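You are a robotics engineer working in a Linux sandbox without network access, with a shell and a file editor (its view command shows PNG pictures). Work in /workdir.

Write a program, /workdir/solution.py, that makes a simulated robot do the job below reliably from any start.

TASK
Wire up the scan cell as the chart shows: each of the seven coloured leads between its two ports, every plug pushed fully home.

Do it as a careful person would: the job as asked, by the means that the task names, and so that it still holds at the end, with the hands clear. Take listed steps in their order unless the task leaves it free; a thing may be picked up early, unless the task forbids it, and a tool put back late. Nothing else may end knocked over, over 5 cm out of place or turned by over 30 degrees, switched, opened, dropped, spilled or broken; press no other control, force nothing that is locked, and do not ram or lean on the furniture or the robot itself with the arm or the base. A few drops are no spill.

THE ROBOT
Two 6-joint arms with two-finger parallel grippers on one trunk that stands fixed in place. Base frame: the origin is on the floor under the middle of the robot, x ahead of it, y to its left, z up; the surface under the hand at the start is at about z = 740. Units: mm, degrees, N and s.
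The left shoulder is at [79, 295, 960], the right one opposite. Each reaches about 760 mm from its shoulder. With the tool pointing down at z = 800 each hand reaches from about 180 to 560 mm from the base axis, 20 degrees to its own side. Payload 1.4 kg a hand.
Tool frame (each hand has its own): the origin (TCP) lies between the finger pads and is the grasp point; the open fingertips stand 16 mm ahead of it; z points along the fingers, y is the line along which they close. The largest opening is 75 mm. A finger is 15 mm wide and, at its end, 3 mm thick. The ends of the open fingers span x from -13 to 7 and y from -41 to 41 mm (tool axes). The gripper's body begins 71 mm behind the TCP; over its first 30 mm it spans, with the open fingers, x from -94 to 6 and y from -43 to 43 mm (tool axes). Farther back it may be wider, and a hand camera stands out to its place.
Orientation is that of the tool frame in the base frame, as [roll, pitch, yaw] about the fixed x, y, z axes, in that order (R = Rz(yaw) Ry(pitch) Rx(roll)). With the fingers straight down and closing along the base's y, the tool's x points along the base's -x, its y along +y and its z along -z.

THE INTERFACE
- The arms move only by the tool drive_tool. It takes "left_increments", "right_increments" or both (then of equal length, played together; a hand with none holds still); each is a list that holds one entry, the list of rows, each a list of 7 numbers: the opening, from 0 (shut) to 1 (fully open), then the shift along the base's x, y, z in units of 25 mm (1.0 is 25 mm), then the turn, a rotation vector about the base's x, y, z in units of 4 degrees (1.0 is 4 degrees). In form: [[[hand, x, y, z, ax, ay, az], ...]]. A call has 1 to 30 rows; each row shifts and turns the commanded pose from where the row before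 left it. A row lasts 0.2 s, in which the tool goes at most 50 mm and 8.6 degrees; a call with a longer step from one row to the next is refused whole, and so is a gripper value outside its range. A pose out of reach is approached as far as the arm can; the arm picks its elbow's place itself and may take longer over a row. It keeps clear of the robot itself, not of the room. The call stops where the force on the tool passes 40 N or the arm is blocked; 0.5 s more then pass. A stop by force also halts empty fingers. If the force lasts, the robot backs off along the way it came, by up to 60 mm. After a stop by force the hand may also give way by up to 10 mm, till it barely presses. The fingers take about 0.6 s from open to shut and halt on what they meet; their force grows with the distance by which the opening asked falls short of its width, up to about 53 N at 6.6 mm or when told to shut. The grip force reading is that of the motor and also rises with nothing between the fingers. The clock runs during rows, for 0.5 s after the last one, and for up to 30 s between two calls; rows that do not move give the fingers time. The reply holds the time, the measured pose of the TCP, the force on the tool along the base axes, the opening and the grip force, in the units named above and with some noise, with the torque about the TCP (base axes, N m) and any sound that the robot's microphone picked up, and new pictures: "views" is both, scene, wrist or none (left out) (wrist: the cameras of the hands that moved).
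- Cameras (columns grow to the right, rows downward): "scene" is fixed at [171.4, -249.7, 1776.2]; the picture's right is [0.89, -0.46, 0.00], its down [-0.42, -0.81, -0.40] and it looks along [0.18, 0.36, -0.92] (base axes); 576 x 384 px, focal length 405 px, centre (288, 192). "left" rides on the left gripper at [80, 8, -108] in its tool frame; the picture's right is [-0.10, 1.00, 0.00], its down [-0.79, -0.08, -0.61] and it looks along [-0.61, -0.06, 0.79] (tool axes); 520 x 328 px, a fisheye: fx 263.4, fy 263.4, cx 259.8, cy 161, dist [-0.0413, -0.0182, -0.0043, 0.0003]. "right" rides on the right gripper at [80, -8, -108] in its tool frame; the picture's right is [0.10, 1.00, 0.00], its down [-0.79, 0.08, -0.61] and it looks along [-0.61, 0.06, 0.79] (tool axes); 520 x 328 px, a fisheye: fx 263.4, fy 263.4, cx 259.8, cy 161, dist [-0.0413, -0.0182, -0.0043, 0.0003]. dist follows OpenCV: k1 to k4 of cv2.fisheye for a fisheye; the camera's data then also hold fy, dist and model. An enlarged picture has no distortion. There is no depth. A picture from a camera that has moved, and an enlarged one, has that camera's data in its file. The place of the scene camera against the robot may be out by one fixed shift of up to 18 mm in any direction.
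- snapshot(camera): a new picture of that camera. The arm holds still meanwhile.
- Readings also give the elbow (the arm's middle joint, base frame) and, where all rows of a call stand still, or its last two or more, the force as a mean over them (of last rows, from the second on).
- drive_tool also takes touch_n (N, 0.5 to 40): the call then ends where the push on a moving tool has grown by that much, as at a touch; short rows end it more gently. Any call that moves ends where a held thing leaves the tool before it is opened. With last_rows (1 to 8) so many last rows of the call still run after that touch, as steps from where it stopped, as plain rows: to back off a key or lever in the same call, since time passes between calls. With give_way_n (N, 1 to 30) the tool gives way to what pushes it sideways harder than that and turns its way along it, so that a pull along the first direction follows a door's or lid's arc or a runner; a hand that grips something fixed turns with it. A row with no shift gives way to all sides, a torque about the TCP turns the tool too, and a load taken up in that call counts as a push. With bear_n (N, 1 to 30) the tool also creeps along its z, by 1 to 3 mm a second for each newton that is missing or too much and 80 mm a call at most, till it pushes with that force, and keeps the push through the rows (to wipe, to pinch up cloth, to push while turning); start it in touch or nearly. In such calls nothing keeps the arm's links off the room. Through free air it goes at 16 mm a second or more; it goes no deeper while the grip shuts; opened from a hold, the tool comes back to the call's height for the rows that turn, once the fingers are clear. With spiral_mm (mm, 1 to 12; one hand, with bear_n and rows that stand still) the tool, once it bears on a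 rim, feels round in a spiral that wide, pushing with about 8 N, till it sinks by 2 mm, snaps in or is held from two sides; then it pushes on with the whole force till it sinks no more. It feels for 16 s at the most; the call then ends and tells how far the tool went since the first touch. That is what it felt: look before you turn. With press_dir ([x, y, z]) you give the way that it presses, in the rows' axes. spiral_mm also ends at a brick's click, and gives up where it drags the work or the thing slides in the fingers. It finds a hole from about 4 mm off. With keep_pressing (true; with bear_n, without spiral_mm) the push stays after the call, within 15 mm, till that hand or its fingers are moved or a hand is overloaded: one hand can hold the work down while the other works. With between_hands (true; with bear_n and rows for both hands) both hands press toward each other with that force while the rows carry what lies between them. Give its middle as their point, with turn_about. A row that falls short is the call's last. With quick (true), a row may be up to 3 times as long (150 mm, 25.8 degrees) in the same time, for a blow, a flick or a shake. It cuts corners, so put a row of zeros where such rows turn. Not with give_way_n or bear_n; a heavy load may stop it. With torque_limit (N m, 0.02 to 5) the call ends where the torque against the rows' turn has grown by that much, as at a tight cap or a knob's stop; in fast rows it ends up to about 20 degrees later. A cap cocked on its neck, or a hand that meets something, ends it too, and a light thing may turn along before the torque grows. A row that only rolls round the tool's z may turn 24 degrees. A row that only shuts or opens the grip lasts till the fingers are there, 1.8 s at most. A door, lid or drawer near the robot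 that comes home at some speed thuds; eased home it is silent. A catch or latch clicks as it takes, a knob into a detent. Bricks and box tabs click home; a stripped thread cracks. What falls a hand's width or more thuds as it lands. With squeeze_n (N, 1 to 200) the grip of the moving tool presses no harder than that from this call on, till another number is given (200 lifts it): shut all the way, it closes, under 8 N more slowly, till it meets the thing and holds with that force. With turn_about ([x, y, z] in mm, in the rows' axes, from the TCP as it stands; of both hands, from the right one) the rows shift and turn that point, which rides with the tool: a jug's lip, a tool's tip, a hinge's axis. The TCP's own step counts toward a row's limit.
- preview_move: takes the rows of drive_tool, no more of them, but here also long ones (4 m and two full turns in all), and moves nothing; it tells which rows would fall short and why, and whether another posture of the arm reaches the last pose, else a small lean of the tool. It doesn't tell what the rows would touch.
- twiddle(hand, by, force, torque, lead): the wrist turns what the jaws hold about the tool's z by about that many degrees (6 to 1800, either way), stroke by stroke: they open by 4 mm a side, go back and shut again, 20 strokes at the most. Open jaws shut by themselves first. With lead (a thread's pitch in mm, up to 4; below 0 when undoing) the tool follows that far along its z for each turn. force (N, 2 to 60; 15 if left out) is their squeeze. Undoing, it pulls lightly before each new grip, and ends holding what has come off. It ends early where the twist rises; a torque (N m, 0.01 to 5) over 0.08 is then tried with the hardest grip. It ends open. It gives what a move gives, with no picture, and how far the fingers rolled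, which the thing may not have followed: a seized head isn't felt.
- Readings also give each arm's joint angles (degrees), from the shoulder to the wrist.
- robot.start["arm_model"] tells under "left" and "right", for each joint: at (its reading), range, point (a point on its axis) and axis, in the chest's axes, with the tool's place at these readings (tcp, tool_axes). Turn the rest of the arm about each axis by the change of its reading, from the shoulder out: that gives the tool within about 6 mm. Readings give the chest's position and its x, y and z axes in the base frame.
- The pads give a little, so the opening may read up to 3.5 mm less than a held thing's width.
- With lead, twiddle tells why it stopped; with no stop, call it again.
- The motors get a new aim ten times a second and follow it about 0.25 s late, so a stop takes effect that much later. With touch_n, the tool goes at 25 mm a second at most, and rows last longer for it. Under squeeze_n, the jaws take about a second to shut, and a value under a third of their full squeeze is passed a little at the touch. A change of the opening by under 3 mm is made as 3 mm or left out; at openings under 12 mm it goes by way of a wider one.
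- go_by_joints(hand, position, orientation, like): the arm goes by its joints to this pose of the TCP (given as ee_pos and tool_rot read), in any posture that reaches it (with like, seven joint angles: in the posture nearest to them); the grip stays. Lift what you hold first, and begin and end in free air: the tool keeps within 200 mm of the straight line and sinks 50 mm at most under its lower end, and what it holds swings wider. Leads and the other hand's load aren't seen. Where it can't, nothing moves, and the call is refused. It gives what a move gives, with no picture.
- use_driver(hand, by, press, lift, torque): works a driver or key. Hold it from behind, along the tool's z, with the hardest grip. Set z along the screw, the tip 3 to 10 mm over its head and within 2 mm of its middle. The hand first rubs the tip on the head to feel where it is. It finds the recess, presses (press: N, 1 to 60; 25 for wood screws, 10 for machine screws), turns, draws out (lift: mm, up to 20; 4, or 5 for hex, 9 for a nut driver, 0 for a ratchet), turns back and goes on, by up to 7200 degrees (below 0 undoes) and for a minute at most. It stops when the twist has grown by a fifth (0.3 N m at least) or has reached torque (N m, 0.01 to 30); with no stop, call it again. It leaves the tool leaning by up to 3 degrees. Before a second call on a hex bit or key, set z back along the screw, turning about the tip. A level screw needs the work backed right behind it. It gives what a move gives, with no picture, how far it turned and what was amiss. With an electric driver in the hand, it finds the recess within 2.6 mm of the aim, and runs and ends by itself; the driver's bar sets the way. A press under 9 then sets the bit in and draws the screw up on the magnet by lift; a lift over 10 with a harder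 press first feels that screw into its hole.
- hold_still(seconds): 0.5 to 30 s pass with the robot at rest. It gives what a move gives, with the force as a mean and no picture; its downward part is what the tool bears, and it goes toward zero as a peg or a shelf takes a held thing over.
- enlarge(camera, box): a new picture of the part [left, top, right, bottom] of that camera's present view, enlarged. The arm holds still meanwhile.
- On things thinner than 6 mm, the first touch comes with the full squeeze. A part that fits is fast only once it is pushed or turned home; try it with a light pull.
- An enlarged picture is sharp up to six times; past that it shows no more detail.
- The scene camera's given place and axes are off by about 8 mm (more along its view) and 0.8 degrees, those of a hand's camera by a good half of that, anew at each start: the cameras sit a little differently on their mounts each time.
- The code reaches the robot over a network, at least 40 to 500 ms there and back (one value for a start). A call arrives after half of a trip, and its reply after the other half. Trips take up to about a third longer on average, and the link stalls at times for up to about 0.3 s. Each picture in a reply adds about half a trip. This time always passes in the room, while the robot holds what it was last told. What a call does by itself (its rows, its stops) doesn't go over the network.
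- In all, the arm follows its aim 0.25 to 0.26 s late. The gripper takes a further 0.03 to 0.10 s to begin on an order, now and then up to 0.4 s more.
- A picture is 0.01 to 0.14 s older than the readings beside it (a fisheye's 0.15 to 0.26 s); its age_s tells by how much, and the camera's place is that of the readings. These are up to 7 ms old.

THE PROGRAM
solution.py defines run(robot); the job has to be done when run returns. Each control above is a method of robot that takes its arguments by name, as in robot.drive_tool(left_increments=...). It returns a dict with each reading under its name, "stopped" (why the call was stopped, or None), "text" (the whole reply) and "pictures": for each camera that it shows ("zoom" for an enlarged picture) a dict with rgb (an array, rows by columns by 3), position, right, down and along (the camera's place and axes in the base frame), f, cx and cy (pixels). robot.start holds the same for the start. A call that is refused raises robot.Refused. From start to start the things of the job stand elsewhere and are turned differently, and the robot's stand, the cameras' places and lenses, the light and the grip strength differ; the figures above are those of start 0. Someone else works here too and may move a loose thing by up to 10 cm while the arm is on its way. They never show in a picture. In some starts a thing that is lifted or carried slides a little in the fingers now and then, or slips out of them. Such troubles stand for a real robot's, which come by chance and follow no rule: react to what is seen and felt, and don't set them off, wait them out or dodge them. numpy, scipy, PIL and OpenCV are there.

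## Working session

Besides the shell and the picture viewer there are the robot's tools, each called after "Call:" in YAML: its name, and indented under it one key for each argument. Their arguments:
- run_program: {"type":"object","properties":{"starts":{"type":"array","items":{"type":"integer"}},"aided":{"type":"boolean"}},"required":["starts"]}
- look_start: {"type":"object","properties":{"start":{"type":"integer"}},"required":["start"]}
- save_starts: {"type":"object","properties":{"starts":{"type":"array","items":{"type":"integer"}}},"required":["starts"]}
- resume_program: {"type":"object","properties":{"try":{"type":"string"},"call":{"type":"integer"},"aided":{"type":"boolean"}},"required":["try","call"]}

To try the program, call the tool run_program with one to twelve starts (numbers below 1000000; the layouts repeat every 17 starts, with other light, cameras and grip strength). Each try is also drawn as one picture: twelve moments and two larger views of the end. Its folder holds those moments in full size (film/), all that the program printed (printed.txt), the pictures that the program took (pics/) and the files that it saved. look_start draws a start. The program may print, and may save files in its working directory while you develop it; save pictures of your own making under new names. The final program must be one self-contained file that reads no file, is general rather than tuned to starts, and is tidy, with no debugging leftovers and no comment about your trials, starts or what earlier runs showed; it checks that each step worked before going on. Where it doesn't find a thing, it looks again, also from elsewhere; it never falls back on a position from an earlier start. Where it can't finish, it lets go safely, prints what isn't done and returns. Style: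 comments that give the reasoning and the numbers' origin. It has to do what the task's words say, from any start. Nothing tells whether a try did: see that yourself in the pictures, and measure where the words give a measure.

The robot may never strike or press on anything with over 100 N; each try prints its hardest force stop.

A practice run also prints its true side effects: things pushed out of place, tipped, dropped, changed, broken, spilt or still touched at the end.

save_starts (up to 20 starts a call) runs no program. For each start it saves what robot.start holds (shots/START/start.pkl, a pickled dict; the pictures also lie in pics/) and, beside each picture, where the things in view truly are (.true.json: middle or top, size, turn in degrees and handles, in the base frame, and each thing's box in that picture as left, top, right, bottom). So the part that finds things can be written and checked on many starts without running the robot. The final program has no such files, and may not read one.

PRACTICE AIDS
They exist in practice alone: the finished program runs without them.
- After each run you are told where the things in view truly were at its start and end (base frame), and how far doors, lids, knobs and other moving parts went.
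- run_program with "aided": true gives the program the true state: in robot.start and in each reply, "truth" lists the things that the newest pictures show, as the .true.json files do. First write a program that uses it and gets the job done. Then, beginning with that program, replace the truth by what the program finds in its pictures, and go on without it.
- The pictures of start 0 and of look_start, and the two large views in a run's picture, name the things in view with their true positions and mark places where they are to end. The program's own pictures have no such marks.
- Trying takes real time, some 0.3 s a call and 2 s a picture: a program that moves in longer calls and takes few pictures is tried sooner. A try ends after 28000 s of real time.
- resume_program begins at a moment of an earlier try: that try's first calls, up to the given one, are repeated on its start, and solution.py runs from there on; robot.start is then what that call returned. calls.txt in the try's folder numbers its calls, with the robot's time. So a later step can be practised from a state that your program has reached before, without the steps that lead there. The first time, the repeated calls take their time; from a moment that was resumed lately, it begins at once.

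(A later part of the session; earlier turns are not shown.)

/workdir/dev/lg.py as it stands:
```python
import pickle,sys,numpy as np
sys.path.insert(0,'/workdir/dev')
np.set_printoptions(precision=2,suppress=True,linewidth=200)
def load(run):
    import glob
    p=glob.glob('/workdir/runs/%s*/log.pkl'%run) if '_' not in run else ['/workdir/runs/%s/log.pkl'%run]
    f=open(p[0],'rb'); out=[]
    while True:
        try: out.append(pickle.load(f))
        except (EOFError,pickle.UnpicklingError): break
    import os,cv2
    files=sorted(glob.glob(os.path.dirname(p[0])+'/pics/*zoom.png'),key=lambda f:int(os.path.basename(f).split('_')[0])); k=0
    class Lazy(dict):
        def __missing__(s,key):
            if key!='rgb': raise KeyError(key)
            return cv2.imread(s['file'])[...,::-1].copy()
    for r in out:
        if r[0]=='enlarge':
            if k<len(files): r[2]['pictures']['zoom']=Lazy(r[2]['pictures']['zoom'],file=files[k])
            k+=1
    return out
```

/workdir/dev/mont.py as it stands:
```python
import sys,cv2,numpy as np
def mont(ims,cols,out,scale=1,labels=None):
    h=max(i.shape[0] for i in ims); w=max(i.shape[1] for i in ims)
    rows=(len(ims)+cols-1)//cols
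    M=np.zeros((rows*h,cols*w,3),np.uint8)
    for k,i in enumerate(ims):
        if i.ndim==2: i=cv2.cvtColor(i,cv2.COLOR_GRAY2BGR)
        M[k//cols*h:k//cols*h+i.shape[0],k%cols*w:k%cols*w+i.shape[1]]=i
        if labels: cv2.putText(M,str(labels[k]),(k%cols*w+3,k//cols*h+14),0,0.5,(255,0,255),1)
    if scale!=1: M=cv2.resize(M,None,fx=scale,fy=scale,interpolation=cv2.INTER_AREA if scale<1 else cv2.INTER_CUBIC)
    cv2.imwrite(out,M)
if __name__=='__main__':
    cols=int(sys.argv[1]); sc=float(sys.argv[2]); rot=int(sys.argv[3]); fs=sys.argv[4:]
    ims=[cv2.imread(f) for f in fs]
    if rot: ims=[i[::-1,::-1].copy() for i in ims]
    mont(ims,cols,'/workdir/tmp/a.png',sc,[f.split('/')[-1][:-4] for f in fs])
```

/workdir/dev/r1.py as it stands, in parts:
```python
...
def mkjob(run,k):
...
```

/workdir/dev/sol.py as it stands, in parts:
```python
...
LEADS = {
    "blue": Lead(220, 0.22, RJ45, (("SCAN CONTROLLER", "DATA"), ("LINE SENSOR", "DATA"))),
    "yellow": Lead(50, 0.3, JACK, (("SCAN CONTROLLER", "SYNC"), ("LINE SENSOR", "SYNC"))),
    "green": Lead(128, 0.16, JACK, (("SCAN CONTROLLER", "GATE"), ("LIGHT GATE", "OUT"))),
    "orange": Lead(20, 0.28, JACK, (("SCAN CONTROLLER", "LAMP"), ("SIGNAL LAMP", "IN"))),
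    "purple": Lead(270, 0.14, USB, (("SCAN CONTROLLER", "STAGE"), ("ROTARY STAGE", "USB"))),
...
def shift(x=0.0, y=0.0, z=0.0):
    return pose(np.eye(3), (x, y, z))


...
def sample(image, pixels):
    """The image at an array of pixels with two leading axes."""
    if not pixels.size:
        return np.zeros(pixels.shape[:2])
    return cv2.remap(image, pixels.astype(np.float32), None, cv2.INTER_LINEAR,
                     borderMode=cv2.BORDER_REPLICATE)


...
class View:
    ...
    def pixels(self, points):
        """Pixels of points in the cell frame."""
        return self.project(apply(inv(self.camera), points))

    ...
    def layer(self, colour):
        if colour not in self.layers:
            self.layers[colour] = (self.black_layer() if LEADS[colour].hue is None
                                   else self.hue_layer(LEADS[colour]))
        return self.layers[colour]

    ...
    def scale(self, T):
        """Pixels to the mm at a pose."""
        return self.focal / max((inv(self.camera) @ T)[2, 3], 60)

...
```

View /workdir/tmp/a.png

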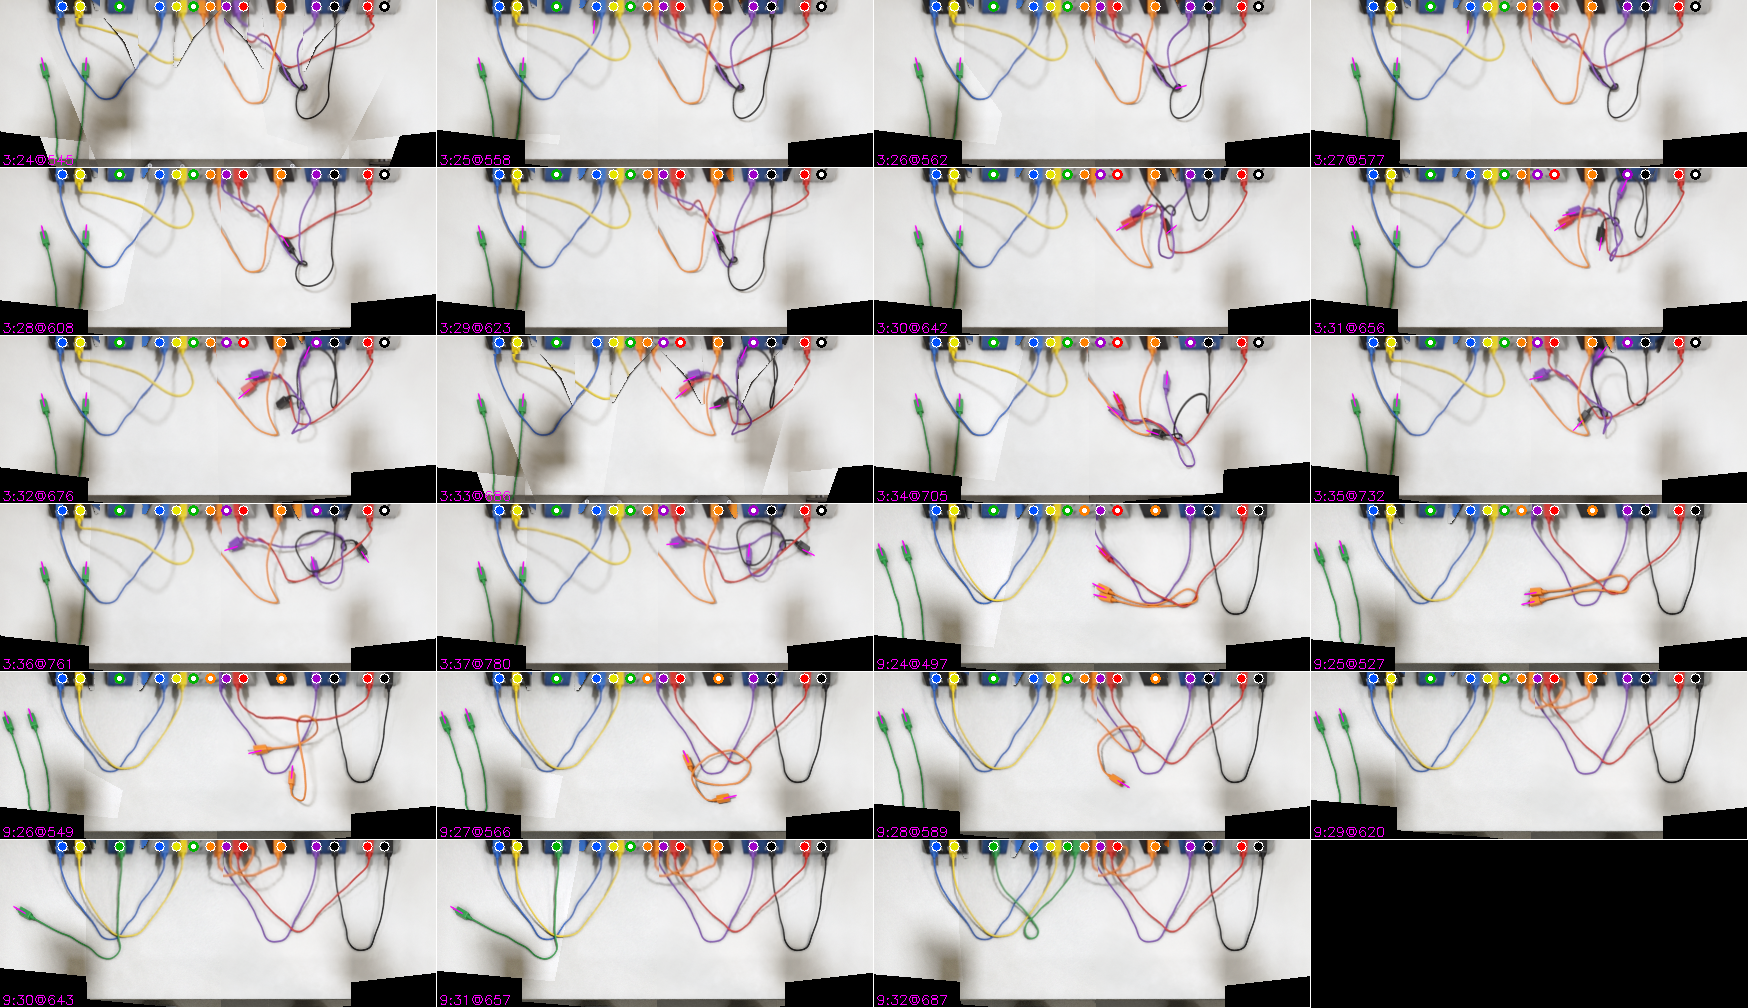

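```bash
cd /workdir; for s in 12 7 14 11; do bash dev/b2.sh 018_start$s; done; cd dev; python3 top.py 4 0.42 018_start6:2-13 018_start6:19-26 018_start9:19-22
```

```text
0@16 s0+14 | CLEAR gre -66,304,9  | to [-110 410 25]
1@33 s0+14 | CLEAR gre -59,262,8  | to [-90 360 25]
2@50 s0+14 | blu -128,178,-16 LSD | D l | !blocked | OK
3@71 s1+13 | blu -133,144,-55 SCD | D l | OK
4@91 s2+12 | yel -123,-156,-28 LSS | D l | LIFT [-114 -186 4] [-205 119] 1.00 | !blocked | OK
5@117 s3+11 | yel -208,171,-57 SCS | D l | OK
6@137 s4+10 | CLEAR bla -31,-137,-20  | to [-170 -280 -25]
7@155 s4+10 | CLEAR bla -182,-215,19  | to [-170 -370 -18] | hold 32 -8 4.47 0.70 0 32
8@174 s4+10 | red -67,-25,45 SCP | D r | OK
9@197 s5+9 | red -113,-4,83 PSA | D r | OK
10@221 s6+8 | ora -126,44,20 SLI | D r | LIFT [-124 104 4] [-130 -80] -1.00 | OK
11@248 s7+7 | ora -83,-124,0 SCL | D r | OK
12@271 s8+6 | pur -115,-449,-9 RSU | D r | hold 26 -24 8.00 0.00 0 14 | !blocked | OK
13@300 s9+5 | pur -185,-398,-73 SCS | D r | held 0.98 [1 0 -8 -0 -0 2] 1.00 | OK
14@325 s10+4 | bla -176,-285,62 PSB | D r | LIFT [-97 -242 4] [-130 -326] -1.00 | OK
15@352 s11+3 | bla -96,-459,55 RSP | D r | !blocked | OK
16@374 s12+2 | gre -46,378,32 LGO | D l | OK
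17@397 s13+1 | gre -132,401,48 SCG | D l | held 1.22 [4 -0 -2 0 -19 -1] 1.00 | !blocked | MISSED | !blocked | MISSED | held 1.30 [-1 -0 0 -0 7 -0] 1.00 | OK
18@437 s14+0 | cpu 89.58

0@16 s0+14 | CLEAR ora -58,47,-10  | to [-130 10 -25]
1@32 s0+14 | CLEAR ora -51,89,-9  | to [-130 60 -22]
2@48 s0+14 | CLEAR gre -60,142,1  | to [-150 330 25]
3@65 s0+14 | CLEAR gre -144,328,27  | to [-170 370 25]
4@81 s0+14 | blu -174,180,19 LSD | D l | !blocked | OK
5@103 s1+13 | blu -169,175,-47 SCD | D l | OK
6@124 s2+12 | yel -102,-113,-32 SCS | D l | OK
7@145 s3+11 | yel -137,-139,-56 LSS | D l | !blocked | OK
8@166 s4+10 | CLEAR bla -87,-255,-7  | to [-170 -420 -25]
9@185 s4+10 | CLEAR bla -82,-214,5  | to [-90 -300 -15]
10@203 s4+10 | CLEAR red -54,-23,-29  | to [-90 150 18] | hold 26 -24 8.00 0.00 0 14
11@226 s4+10 | pur -80,-372,-20 SCS | D r | OK
12@249 s5+9 | pur -146,-363,-68 RSU | D r | OK
13@272 s6+8 | bla -87,-298,-14 RSP | D r | LIFT [-72 -288 4] [-130 -436] 1.00 | OK
14@299 s7+7 | bla -154,-421,-40 PSB | D r | OK
15@321 s8+6 | red -80,-44,-29 PSA | D r | LIFT [-134 132 4] [-130 -154] -1.00 | OK
16@349 s9+5 | red -144,-195,42 SCP | D r | OK
17@372 s10+4 | ora -116,28,-32 SLI | D r | hold 26 -24 8.00 0.00 0 14 | LIFT [-140 93 4] [-130 -20] -1.00 | OK
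18@403 s11+3 | ora -119,-62,52 SCL | D r | OK
19@427 s12+2 | gre -184,234,-14 SCG | D l | OK
20@453 s13+1 | gre -229,256,131 LGO | RELAY left 32 180 [-130 220 80]
21@471 s13+1 | gre -141,217,113 LGO | RELAY left -10 0 [-150 220 0] | pick True 15.20
22@489 s13+1 | gre -149,227,88 LGO | D l | inspect 0.28 [-20 11 28 -28 -129 -117] | TOW l 14.54 [-152 145 0] [45 -45 0]
23@501 s13+1 | gre -155,235,66 LGO | D l | pick True 15.20 | OK
24@522 s14+0 | cpu 106.51

0@16 s0+14 | CLEAR ora -50,46,19  | to [-90 -20 3]
1@32 s0+14 | CLEAR ora -63,86,19  | to [-90 30 6]
2@49 s0+14 | CLEAR gre -91,287,-22  | to [-90 410 8]
3@65 s0+14 | CLEAR gre -107,248,-22  | to [-110 350 3]
4@81 s0+14 | blu -74,175,-33 LSD | D l | OK
5@102 s1+13 | blu -116,156,-42 SCD | D l | OK
6@122 s2+12 | yel -152,-111,-11 LSS | D l | LIFT [-196 -106 4] [-130 89] 1.00 | OK
7@148 s3+11 | yel -144,117,-45 SCS | D l | OK
8@169 s4+10 | CLEAR bla -74,-328,-2  | to [-130 -470 -25]
9@187 s4+10 | CLEAR bla -72,-286,3  | to [-90 -420 -25]
10@206 s4+10 | red -57,-160,-14 PSA | D r | OK
11@228 s5+9 | red -102,-151,52 SCP | D r | OK
12@251 s6+8 | ora -85,-24,-8 SLI | D r | OK
13@274 s7+7 | ora -143,-6,55 SCL | D r | OK
14@296 s8+6 | pur -150,-336,-21 SCS | D r | OK
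15@321 s9+5 | pur -161,-364,-55 RSU | D r | hold 32 0 12.49 12.02 0 32 | snag 0.44 0.35 | pick False 25.70
16@339 s9+5 | pur -156,-360,-58 RSU | D r | hold 32 0 4.59 4.12 0 32 | TOW r 9.53 [-221 -240 0] [-15 60 0]
17@354 s9+5 | pur -156,-362,-63 RSU | D r | hold 32 0 12.40 11.93 0 32 | snag 0.35 0.23 | pick False 25.70
18@373 s9+5 | pur -151,-361,-63 RSU | D r | hold 32 0 6.41 5.94 0 32 | TOW r 4.93 [-184 -297 0] [-30 75 0]
19@387 s9+5 | RESTART | pur -15,-60,0 SCS | D r | !pop | LIFT [-165 -60 0] [-130 -260] 1.00 | OK
20@414 s9+5 | pur -145,-269,-79 RSU | D r | !blocked | OK
21@437 s10+4 | bla -89,-423,-39 RSP | D r | !blocked | OK
22@459 s11+3 | bla -131,-460,-46 PSB | D r | OK
23@481 s12+2 | gre -103,348,-3 LGO | D l | OK
24@502 s13+1 | gre -120,383,42 SCG | D l | OK
25@525 s14+0 | cpu 108.54

0@16 s0+14 | CLEAR gre -58,297,2  | to [-90 410 25]
1@32 s0+14 | CLEAR gre -57,255,2  | to [-110 340 25]
2@48 s0+14 | blu -90,176,23 LSD | D l | OK
3@71 s1+13 | blu -56,134,-13 SCD | D l | OK
4@94 s2+12 | CLEAR ora -123,82,-62  | to [-170 40 -25]
5@111 s2+12 | yel -137,-148,17 SCS | D r | LIFT [-294 -203 4] [-130 190] -1.00 | OK
6@137 s3+11 | yel -156,85,17 LSS | D l | OK
7@160 s4+10 | CLEAR bla -136,-262,33  | to [-110 -450 -14]
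8@178 s4+10 | CLEAR red -60,-95,12  | to [-110 30 25]
9@197 s4+10 | CLEAR bla -155,-224,33  | to [-150 -260 24]
10@216 s4+10 | CLEAR red -54,-134,9  | to [-70 -30 25]
11@234 s4+10 | pur -112,-337,-38 SCS | D r | OK
12@259 s5+9 | pur -166,-376,-82 RSU | D r | !blocked | OK
13@282 s6+8 | red -68,-28,33 SCP | D r | OK
14@304 s7+7 | red -92,32,71 PSA | D r | OK
15@332 s8+6 | bla -106,-448,-42 PSB | D r | LIFT [-200 -149 4] [-145 -326] -1.00 | OK
16@360 s9+5 | RESTART | bla -15,-436,0 PSB | D r | !pop | LIFT [-90 -19 4] [-145 -316] -1.00 | OK
17@388 s9+5 | bla -161,-303,42 RSP | D r | !blocked | OK
18@411 s10+4 | ora -153,24,-63 SLI | D r | LIFT [-152 160 4] [-130 -20] -1.00 | !blocked | OK
19@439 s11+3 | ora -133,-23,34 SCL | D r | OK
20@462 s12+2 | gre -105,341,22 LGO | D l | OK
21@485 s13+1 | gre -133,378,51 SCG | D l | OK
22@509 s14+0 | cpu 89.04
```

View /workdir/tmp/a.png

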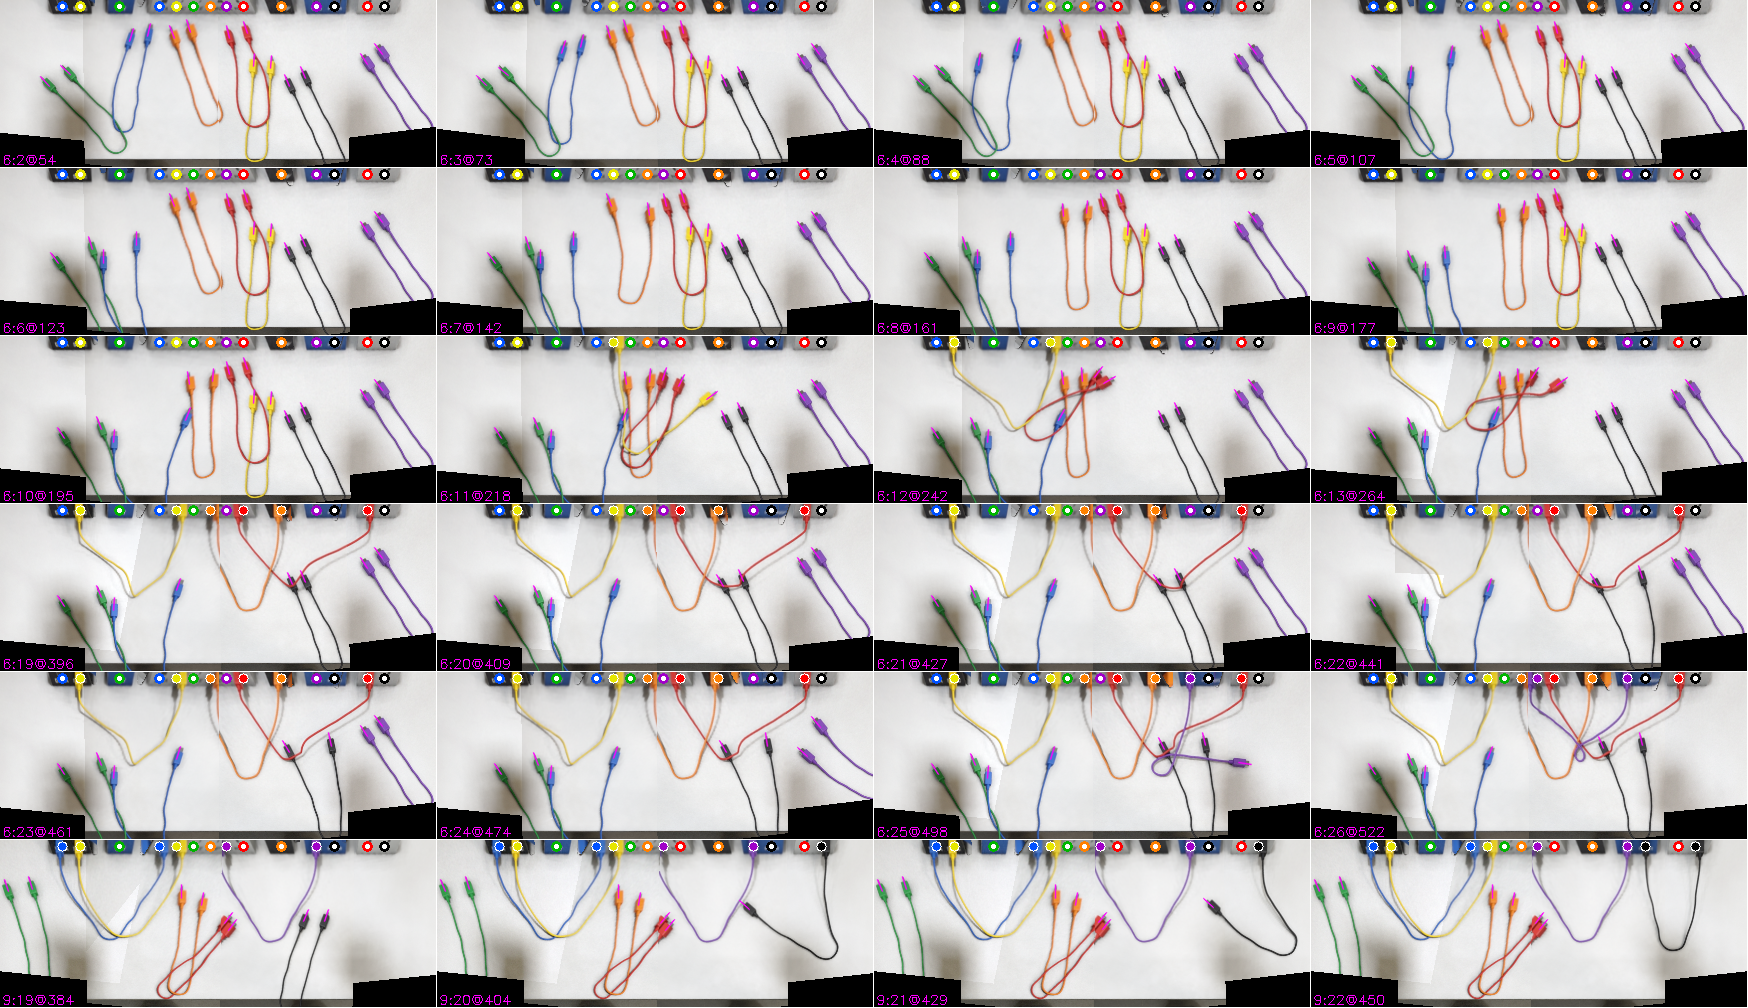

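```bash
cd /workdir; cat src/30_view.py; cat dev/r1.py dev/top.py
```

```text
# ----------------------------------------------------------------- pictures

class Fit(NamedTuple):
    offset: np.ndarray   # the twist from the expected pose
    spread: np.ndarray   # its covariance
    match: float         # share of the shape's visible edge points that the picture has
    seen: int            # number of visible edge points


class Layer(NamedTuple):
    """Images of one lead."""
    sharp: np.ndarray    # it is darker than its surroundings, with true edges
    even: np.ndarray     # the same, alike in light and shade, but with edges 0.17 mm inward
    mask: np.ndarray     # 1 on it and 0 elsewhere


class Plug(NamedTuple):
    colour: str
    pose: np.ndarray
    score: float         # from 0 to 1: how well its outline and its colour match

    def hangs_in_port(self):
        return self.pose[0, 3] > -32 and self.pose[2, 3] > 26


def sample(image, pixels):
    """The image at an array of pixels with two leading axes."""
    if not pixels.size:
        return np.zeros(pixels.shape[:2])
    return cv2.remap(image, pixels.astype(np.float32), None, cv2.INTER_LINEAR,
                     borderMode=cv2.BORDER_REPLICATE)


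def blur(image, width):
    return cv2.GaussianBlur(image, (0, 0), width)


def variances(*deviations):
    return np.diag(np.square(deviations))


def ramp(value, zero, one):
    return np.clip((value - zero) / (one - zero), 0, 1)


class View:
    """A picture from a hand camera. Its attribute camera is the camera's pose."""

    def __init__(self, picture, camera, mount, opening):
        self.camera = camera
        self.focal = picture["f"]
        self.centre = np.array([picture["cx"], picture["cy"]]) - 0.5
        # The lightest quarter of any picture is white table or grey housing.
        rgb = blur(np.float32(picture["rgb"]), 0.8)
        least = rgb.min(2)
        white = np.median(rgb[least >= np.percentile(least, 75)], 0) + 1
        self.rgb = rgb * (white.mean() / white)
        self.chroma = self.rgb @ np.complex64(np.exp(2j * np.pi * np.arange(3) / 3))
        self.grey = self.rgb.mean(2)
        self.saturation = np.abs(self.chroma) / (3 * self.grey + 15)
        # The square root evens out the grain between light and shade.
        self.tone = np.sqrt(self.rgb + 4) / 4
        self.free = np.pad(np.ones(np.subtract(self.grey.shape, 6), np.uint8), 3)
        self.layers = {}
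        for hull in hand_hulls(opening):
            self.hide(apply(camera @ inv(mount), hull))

    def project(self, points):
        """Pixels of points in the camera's frame."""
        return points[..., :2] / np.maximum(points[..., 2:], 1) * self.focal + self.centre

    def pixels(self, points):
        """Pixels of points in the cell frame."""
        return self.project(apply(inv(self.camera), points))

    def hide(self, points):
        """Leave the convex hull of these points out of all further fits."""
        hull = cv2.convexHull(np.round(self.pixels(points)).astype(np.int32))
        cv2.fillConvexPoly(self.free, hull, 0)

    def without(self, poses):
        """A copy in which the plugs at these poses are hidden."""
        view = copy(self)
        view.free = self.free.copy()
        for T in poses:
            view.hide(apply(T, PLUG_HULL))
        return view

    def layer(self, colour):
        if colour not in self.layers:
            self.layers[colour] = (self.black_layer() if LEADS[colour].hue is None
                                   else self.hue_layer(LEADS[colour]))
        return self.layers[colour]

    def hue_layer(self, lead):
        # Each pixel is taken as a mix of grey and the two nearest of the leads' hues. So
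        # shadows and all the other leads count as nothing.
        gaps = np.radians([(other.hue - lead.hue) % 360 for other in LEADS.values()
                           if other.hue not in (None, lead.hue)])
        turned = self.chroma * np.complex64(np.exp(-1j * np.radians(lead.hue)))
        slant = np.float32(np.where(turned.imag > 0, np.tan(gaps.min()), np.tan(gaps.max())))
        amount = np.maximum(turned.real - turned.imag / slant, 0)
        return Layer(-amount / (8 * np.sqrt(cv2.blur(self.grey, (21, 21)) + 4)),
                     -amount / (5 * self.grey + 25) / lead.saturation,
                     ramp(self.saturation / lead.saturation, 0.35, 0.85)
                     * ramp(amount / (np.abs(self.chroma) + 0.1), 0.4, 0.6))

    def black_layer(self):
        # The hand's shadow is as dark as a black plug in the light, but wider than two
        # plugs side by side. Against its surroundings black has a third of the light.
        value = self.rgb.max(2)
        size = int(40 * self.focal * abs(self.camera[2, 2] / self.camera[2, 3])) // 2 * 2 + 1
        ground = cv2.morphologyEx(blur(value, 1.5), cv2.MORPH_CLOSE, np.ones((size, size)))
        return Layer(np.sqrt(value + 4) / 4, value / 150,
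                     ramp(value / (ground + 1), 0.5, 0.3) * ramp(self.saturation, 0.18, 0.1))

    def cover(self, colour, points):
        """How surely each point shows the colour, from 0 to 1; NaN where it is hidden."""
        pixels = self.pixels(points)
        return np.where(sample(self.free, pixels), sample(self.layer(colour).mask, pixels), np.nan)

    def draw(self, shape, T):
        """The visible edge points of a shape at the pose T in the camera's frame: their
        places, pixels, normals toward the bright side, and whether that side is known."""
        table = shape(inv(T)[:3, 3])
        points = apply(T, table[:, :3])
        pixels = self.project(points)
        keep = (sample(self.free, pixels[None])[0] > 0) & (points[:, 2] > 20)
        table, points, pixels = table[keep], points[keep], pixels[keep]
        along, bright = (self.project(points + 0.1 * table[:, i:i + 3] @ T[:3, :3].T) - pixels
                         for i in (3, 6))
        normals = unit(along)[:, ::-1] * (-1, 1)
        normals[np.sum(normals * bright, 1) < 0] *= -1
        return table[:, :3], pixels, normals, table[:, 6:].any(1)

    def search(self, image, shape, guesses, reach, coarse):
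        """Slide each guessed pose over the picture by up to reach pixels, in steps of
        coarse, to where the edge directions agree most. Gives the poses, best first."""
        drawings = [(T, *self.draw(shape, T)) for T in guesses]
        drawings = [drawing for drawing in drawings if len(drawing[1]) >= 20]
        if not drawings:
            return []
        covered = np.vstack([drawing[2] for drawing in drawings])
        low = np.maximum(covered.min(0) - reach - 3 * coarse, 0).astype(int)
        high = (covered.max(0) + reach + 3 * coarse).astype(int)
        small = cv2.resize(image[low[1]:high[1], low[0]:high[0]], None, fx=1 / coarse,
                           fy=1 / coarse, interpolation=cv2.INTER_AREA)
        dy, dx = np.gradient(blur(small, 0.7))
        slope = np.hypot(dx, dy) + 1e-6
        way, strength = (dx + 1j * dy) / slope, slope / (slope + 0.04)
        steps = int(reach / coarse)
        size = [fft.next_fast_len(max(n, steps) + steps + 1) for n in small.shape]
        # Squaring a direction makes it the same as its opposite.
        spectra = fft.fft2([strength * way, strength * way ** 2], size)
        found = []
        for T, places, pixels, normals, signed in drawings:
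            u, v = np.round((pixels - low + 0.5) / coarse - 0.5).astype(int).T
            normal = normals @ (1, 1j)
            marks = np.zeros_like(spectra)
            np.add.at(marks, (1 - signed, v, u), np.where(signed, normal, normal ** 2))
            score = fft.ifft2(np.sum(spectra * fft.fft2(marks).conj(), 0)).real
            score = np.roll(score, (steps, steps), (0, 1))[:2 * steps + 1, :2 * steps + 1]
            best = np.unravel_index(score.argmax(), score.shape)
            depth = apply(T, places)[:, 2].mean()
            slide = (np.array(best[::-1]) - steps) * coarse / self.focal * depth
            found.append((score[best] / (len(places) + 20), shift(*slide) @ T))
        return [T for _, T in sorted(found, key=lambda item: -item[0])]

    def scale(self, T):
        """Pixels to the mm at a pose."""
        return self.focal / max((inv(self.camera) @ T)[2, 3], 60)

    def slide(self, image, guesses, reach):
        """The same as search for a plug, with poses in the cell frame and reach in mm."""
        scale = self.scale(guesses[0])
        found = self.search(image, plug_shape, inv(self.camera) @ guesses, reach * scale,
                            int(0.7 * scale + 1))
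        return [self.camera @ T for T in found]

    def raised(self, T, z):
        """The pose T, moved along its line of sight to the height z."""
        ray = (self.camera - T)[:3, 3]
        return shift(*ray * (z - T[2, 3]) / ray[2]) @ T


def nearest_edges(image, pixels, normals, signed, reach):
    """For each pixel, the way along its normal to the likeliest edge, and from 0 to 1
    how clear that edge is (the grain makes slopes of up to about 0.025)."""
    ways = np.arange(-np.ceil(reach) - 1.5, np.ceil(reach) + 2)
    lines = pixels[:, None] + normals[:, None] * ways[:, None]
    aside = 1.5 * (normals[:, ::-1] * (1, -1))[:, None]
    slope = np.diff(sum(sample(image, lines + k * aside) for k in (-1, 0, 1)) / 3)
    slope = np.where(signed[:, None], slope, np.abs(slope))
    before, here, after = slope[:, :-2], slope[:, 1:-1], slope[:, 2:]
    ways = ways[1:-2] + 0.5
    peak = np.maximum(here, 0) * (here >= before) * (here > after)
    best = np.argmax(peak / (peak + 0.05) * np.exp(-0.5 * (ways / reach) ** 2), 1)
    before, here, after, peak = (a[np.arange(len(best)), best] for a in (before, here, after, peak))
    summit = 0.5 * (before - after) / np.minimum(before - 2 * here + after, -1e-9)
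    return ways[best] + np.clip(summit, -0.5, 0.5), peak ** 2 / (peak ** 2 + 0.025 ** 2)


def refine(sights, shape, prior, offset):
    """Pull a shape onto the nearest edges in one or more pictures. A sight consists of a view,
    its image, place(offset), which gives the shape's pose in the camera's frame, and the reach
    in pixels for each round. prior is the covariance of offset about zero."""
    # A seventh unknown is how far the light bleeds into the dark: about half a pixel.
    firmness = inv(block_diag(prior, 0.5 ** 2))
    for stage in range(len(sights[0][3])):
        rows = []
        for view, image, place, reaches in sights:
            places, pixels, normals, signed = view.draw(shape, place(offset))
            varied = [view.project(apply(place(offset + step), places)) for step in 0.01 * np.eye(6)]
            rows.append(np.column_stack([
                np.sum((varied - pixels) * normals, 2).T / 0.01, signed,
                *nearest_edges(image, pixels, normals, signed, reaches[stage]),
                np.full(len(places), reaches[stage])]))
        rows = np.vstack(rows)
        if len(rows) < 20:
            return Fit(offset, prior, 0.0, 0)
        slope, (gap, trust, reach) = rows[:, :7], rows[:, 7:].T
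        step = np.zeros(7)
        for _ in range(5):
            # Far edges belong to something else. Neighbours share their errors, so
            # each counts as uncertain by the whole reach.
            miss = gap - slope @ step
            weight = trust / (1 + (miss / (0.4 * reach)) ** 2) ** 2 / reach ** 2
            spread = inv(slope.T * weight @ slope + firmness)
            step = spread @ (slope.T * weight @ gap - firmness[:, :6] @ offset)
        offset = offset + step[:6]
    match = np.mean(trust * (np.abs(gap - slope @ step) < 0.7 * reach))
    return Fit(offset, spread[:6, :6], match, len(rows))


def occupied(views, colour, points):
    """From 0 to 1, whether a lead is at each point: all cameras that see it show so."""
    return np.nan_to_num(np.fmin.reduce([view.cover(colour, points) for view in views]))


def shows(views, colour, T, points=PLUG_CORE):
    """From 0 to 1, whether a plug at this pose would have the colour."""
    cover = np.array([view.cover(colour, apply(T, points)[None]) for view in views])
    return np.nansum(cover) / max(np.isfinite(cover).sum(), 1)


def fit_plug(views, colour, guesses, prior):
    """The plug that best matches the pictures near one of the guessed poses. prior is the
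    covariance of its shift and turn from there."""
    plugs = [Plug(colour, np.eye(4), 0.0)]
    for guess in guesses:
        sights = [(view, view.layer(colour).sharp, lambda x, T=inv(view.camera) @ guess: T @ twist(x),
                   np.maximum(1.5, view.scale(guess) * np.array([3, 2, 1.4, 1, 0.6, 0.4])))
                  for view in views if shows([view], colour, guess) > 0]
        if sights:
            fit = refine(sights, plug_shape, prior, np.zeros(6))
            T = guess @ twist(fit.offset)
            # The body looks the same from both ends: only the cable tells them apart.
            score = (fit.match * min(1, fit.seen / 60) * min(1, shows(views, colour, T) + 0.2)
                     * (0.6 + 0.4 * ramp(shows(views, colour, T, PLUG_TAIL), 0.2, 0.7)))
            plugs.append(Plug(colour, T, score - 0.003 * fit.offset @ inv(prior) @ fit.offset))
    return max(plugs, key=lambda plug: plug.score)


def locate(views, view, colour, guesses, reach, height=8):
    """The plug that one of the views shows up to reach mm from a guessed pose, and likely
    at about that height."""
    found = view.slide(view.layer(colour).sharp, guesses, reach)[:3]
    lying = fit_plug(views, colour, [flat(view.raised(T, BODY[2])) @ shift(z=BODY[2]) for T in found],
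                     variances(5, 5, 0.5, 1, 1, 10))
    if lying.score > 0.8:
        return lying
    # It may rest on other leads, or its cable may have rolled it over.
    starts = [view.raised(T, z) @ turn(z=yaw) @ turn(y=pitch) for T in found for yaw in (0, 180)
              for z in (8, 12, 17, 23, 31) for pitch in (0, -18, 18)]
    starts.sort(key=lambda T: -shows(views, colour, T, np.vstack([PLUG_CORE, PLUG_TAIL])))
    tilted = fit_plug(views, colour, [T @ turn(x=roll) for T in starts[:4] for roll in (0, 45, 90, -45)],
                      variances(5, 5, 5, 20, 10, 10))
    doubt = 0.05 + 0.008 * abs(tilted.pose[2, 3] - height)   # the freer fit always matches better
    sunk = apply(tilted.pose, PLUG_CORNERS)[:, 2].min() < -4
    return tilted if tilted.score - doubt > lying.score and not sunk else lying


def fit_held(view, colour, expected, roll):
    """The plug between the fingers, which may have slid or tipped from the expected pose.
    roll is a further turn about its axis, which the result leaves out."""
    layer = view.layer(colour)
    votes = np.float32(np.where(layer.mask > 0, 1, -1) * view.free)
    whole = copy(view)
    whole.free = np.ones_like(view.free)   # the fingers lie behind it

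    def area(T):
        # Edges alone could mistake its rear face, which is lit differently, for all of it.
        hull = cv2.convexHull(np.round(view.pixels(apply(T @ roll, PLUG_CORNERS))).astype(np.int32))
        inside = cv2.fillConvexPoly(np.zeros_like(view.free), hull, 1)
        return cv2.mean(votes, inside)[0] * cv2.countNonZero(inside) / (300 * view.scale(expected) ** 2)

    def fitted(guess, prior):
        T = inv(view.camera) @ guess
        fit = refine([(whole, layer.even, lambda x: T @ twist(x) @ roll, (6, 4, 3, 2, 2, 2))],
                     lambda eye: plug_shape(eye, 0.35), prior, np.zeros(6))
        T = guess @ twist(fit.offset)
        return Plug(colour, T, np.sqrt(fit.match) * area(T))

    kept = fitted(expected, variances(1.2, 1, 1, 1.5, 1.5, 1.5))
    slides = sorted(grid(range(-12, 13, 3), 0, range(-4, 5)), key=norm)
    guesses = [max((kept.pose @ shift(*way) @ turn(y=pitch) for way in slides),
                   key=lambda T: area(T) - 3e-4 * np.sum((T - expected)[:3, 3] ** 2))
               for pitch in range(-20, 21, 4)]
    slid = max((fitted(T, variances(8, 2, 4, 1.5, 4, 1.5)) for T in sorted(guesses, key=area)[-3:]),
               key=lambda plug: plug.score)
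    # Where it was gripped is known better than one picture can tell.
    return slid if slid.score > 1.12 * kept.score else kept


def find_plug(views, colour):
    """The likeliest plug of a colour, anywhere on the table."""
    xs, ys = range(-360, -2), range(-640, 580)
    plane = grid(xs, ys, BODY[2]).reshape(len(xs), len(ys), 3)
    best = Plug(colour, np.eye(4), 0.0)
    for view in views:
        # A body is 16 mm wide; a cable has 4, and two side by side have 8. Gaps of a cable's
        # width count half, as one may lie across the body.
        mask = np.uint8(view.cover(colour, plane) > 0.5)
        closed = cv2.morphologyEx(mask, cv2.MORPH_CLOSE, np.ones((7, 7)))
        depth = sum(cv2.distanceTransform(m, cv2.DIST_L2, 5) for m in (mask, closed)) / 2
        depth[cv2.dilate(depth, np.ones((41, 41))) > 21] = 0   # a device or the floor
        points, depth = plane[depth > 4.8], depth[depth > 4.8]
        for _ in range(4):
            if best.score > 0.75 or not depth.any():
                break
            middle = points[depth.argmax()]
            depth *= norm(points - middle, axis=1) > 16
            guesses = [shift(*middle) @ turn(z=yaw) for yaw in range(0, 360, 15)]
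            best = max(best, locate(views, view, colour, guesses, 16), key=lambda plug: plug.score)
    return best
from show import *
import sol
sol.log=print
class R:
    def __init__(s,st): s.start=st
def mkjob(run,k):
    L=load(run); P=pictures(L); note=[r for r in L if r[0]=='note' and 'views' in r[2]][int(k)][2]
    job=Job(R(L[0][2])); t=job.table; t.seated=note['seated']
    for a in job.arms:
        c=[r[2] for r in L if r[0]=='cal' and r[2]['side']==a.side and r[1] in note['views']][-1]
        a.state=c['state']; a.angles=c['angles']; a.read=c['read']; a.points,a.axes,_=a.kinematics(a.angles)
    t.views=[view(P[n]) for n in note['views']]
    t.loose=[Plug(*p) for p in note['loose']]
    return job
if __name__=='__main__':
    job=mkjob('016_start6',6); a=job.arms[0]
    print(a.middle(),a.limits.T)
    for z in (450,520,560):
      for x in (-100,-150,-200,-250):
        print(z,x,' '.join('%d:%s'%(y,''.join('#' if a.reaches(hand_pose((x,y,z),0,l)) else '.' for l in (32,45,60,75,90,105))) for y in (-200,-150,-100,0,100,200,300,400)))
# top.py cols scale run[:k,k,..] ... : top-down picture of surveys (k = index of the survey; a-b ranges)
from show import *
def ortho(P,note,s=0.5):
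    xs=np.arange(30,-370,-1/s); ys=np.arange(480,-560,-1/s); pts=grid(xs,ys,4).reshape(len(xs),len(ys),3)
    out=np.zeros((len(xs),len(ys),3),np.uint8); best=np.full(out.shape[:2],1e9)
    for n in note['views']:
        v=view(P[n]); px=v.pixels(pts); d=np.where(sample(v.free,px)>0,norm(pts-v.camera[:3,3],axis=2),2e9)
        im=np.uint8(255*np.clip(sample(v.rgb,px)/np.percentile(v.grey,90)*.9,0,1)**.7)[...,::-1]; m=d<best; out[m]=im[m]; best[m]=d[m]
    for p in note['loose']:
        a,b=[(int((480-q[1])*s),int((30-q[0])*s)) for q in apply(p[1],[(0,0,0),(32,0,0)])]; cv2.line(out,a,b,(255,0,255),1,cv2.LINE_AA)
    for port,y in PORT_Y.items():
        c=dict(blue=(255,80,0),yellow=(0,230,230),green=(0,180,0),orange=(0,128,255),purple=(200,0,160),red=(0,0,255),black=(0,0,0))[PORT_COLOUR[port]]
        cv2.circle(out,(int((480-y)*s),6),5,(255,255,255),-1); cv2.circle(out,(int((480-y)*s),6),4,c,-1 if port in note['seated'] else 2)
    return out
if __name__=='__main__':
    ims=[];names=[]
    for a in sys.argv[3:]:
        run,_,ks=a.partition(':'); L=load(run); P=pictures(L); notes=[r for r in L if r[0]=='note' and 'views' in r[2]]
        ks=[j for k in (ks or '0').split(',') for j in ([len(notes)-1] if k=='e' else range(int(k.split('-')[0]),int(k.split('-')[-1])+1))]
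        for k in ks:
            if k<len(notes): ims.append(ortho(P,notes[k][2],float(sys.argv[2]))); names.append('%s:%d@%d'%(run[9:],k,notes[k][1]))
    for im,n in zip(ims,names): cv2.putText(im,n,(2,im.shape[0]-4),0,.45,(255,0,255),1); im[-1]=255; im[:,-1]=255
    mont(ims,int(sys.argv[1]),'/workdir/tmp/a.png',1,['']*len(ims))
```

```bash
cd /workdir/dev; cat show.py; cat > c1.py <<'E'
# colour classes in crops of survey views: c1.py RUN:k:x,y ...
from r1 import *
COL=dict(blue=(255,80,0),yellow=(0,230,230),green=(0,180,0),orange=(0,128,255),purple=(200,0,160),red=(0,0,255),black=(0,0,0))
def classes(v):
    ims=[]
    im=np.full(v.grey.shape+(3,),255.,np.float32)
    for c in LEADS:
        if c=='black': continue
        m=v.layer(c).mask[...,None]; im=im*(1-m)+m*np.array(COL[c])
    b=np.repeat(255*(1-v.layer('black').mask[...,None]),3,2)
    return np.uint8(255*np.clip(v.rgb/np.percentile(v.grey,90)*.9,0,1)**.7)[...,::-1],np.uint8(im),np.uint8(b)
if __name__=='__main__':
    ims=[];names=[]
    for a in sys.argv[1:]:
        run,k,p=a.split(':'); job=mkjob(run,k); p=[*map(float,p.split(',')),6]
        for v in job.table.views:
            u=v.pixels(np.array([[p]]))
            if not sample(v.free,u)[0,0]: continue
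            r=int(45*v.scale(shift(*p)))
            ims.append(np.hstack([cv2.resize(cv2.getRectSubPix(np.ascontiguousarray(i),(2*r,2*r),tuple(u[0,0])),(200,200),interpolation=cv2.INTER_NEAREST) for i in classes(v)])); names.append(a[9:])
    mont(ims,3,'/workdir/tmp/a.png',1,names)
E
python3 c1.py 018_start6:2:-68,172 018_start9:20:-125,-245 018_start9:6:-113,194 018_start11:15:-200,-149 018_start11:16:-160,-303 018_start9:16:-157,-337 018_start7:13:-72,-288 018_start3:25:-19,106
```

```text
# show.py run cols scale n1 n2 ... : pictures by call number (as in out.txt), upright; prefix o = with overlays
from lg import *
from sol import *
from mont import mont
def pictures(L):
    n=0; P={}
    for r in L:
        if r[0] in('start','look','cal','plug','note'):
            if r[0]!='start' and r[1] in P: P[r[1]].setdefault(r[0],[]).append(r[2])
            continue
        n+=1
        if r[2].get('pictures'): P[n]=dict(pic=list(r[2]['pictures'].values())[0])
    return P
def view(p):
    l=p['look'][0]; c=(p.get('cal') or [l])[-1]
    return View(p['pic'],c['camera'],c['mount'],c['width'])
def overlay(p,up=1):
    v=view(p); im=cv2.resize(np.uint8(255*(p['pic']['rgb'][...,::-1]/255)**0.7),None,fx=up,fy=up,interpolation=cv2.INTER_CUBIC)
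    def dots(px,c):
        for u,w in np.round((px+0.5)*up-0.5).astype(int): im[w,u]=c
    if 'cal' in p and not p['cal'][0]['row']:
        v.free[3:-3,3:-3]=1; dots(v.draw(open_fingers_shape,inv(p['cal'][-1]['mount']))[1],(0,255,0))
    elif 'cal' in p: dots(v.draw(row_shape,inv(v.camera))[1],(0,255,0))
    for g in p.get('plug',[]): dots(v.draw(plug_shape,inv(g['camera'])@g['T'])[1],(255,255,0) if g['match']>.6 else (255,0,255))
    return im
if __name__=='__main__':
    P=pictures(load(sys.argv[1])); ims=[]; names=[]
    for a in sys.argv[4:]:
        o=a[0]=='o'; a=a.lstrip('o')
        ns=[n for n in P if int(a.split('-')[0])<=n<=int(a.split('-')[-1])]
        for n in ns:
            p=P[n]; names.append(n)
            ims.append((overlay(p) if o else np.uint8(255*(p['pic']['rgb'][...,::-1]/255)**0.7))[::-1,::-1].copy())
    mont(ims,int(sys.argv[2]),'/workdir/tmp/a.png',float(sys.argv[3]),names)
```

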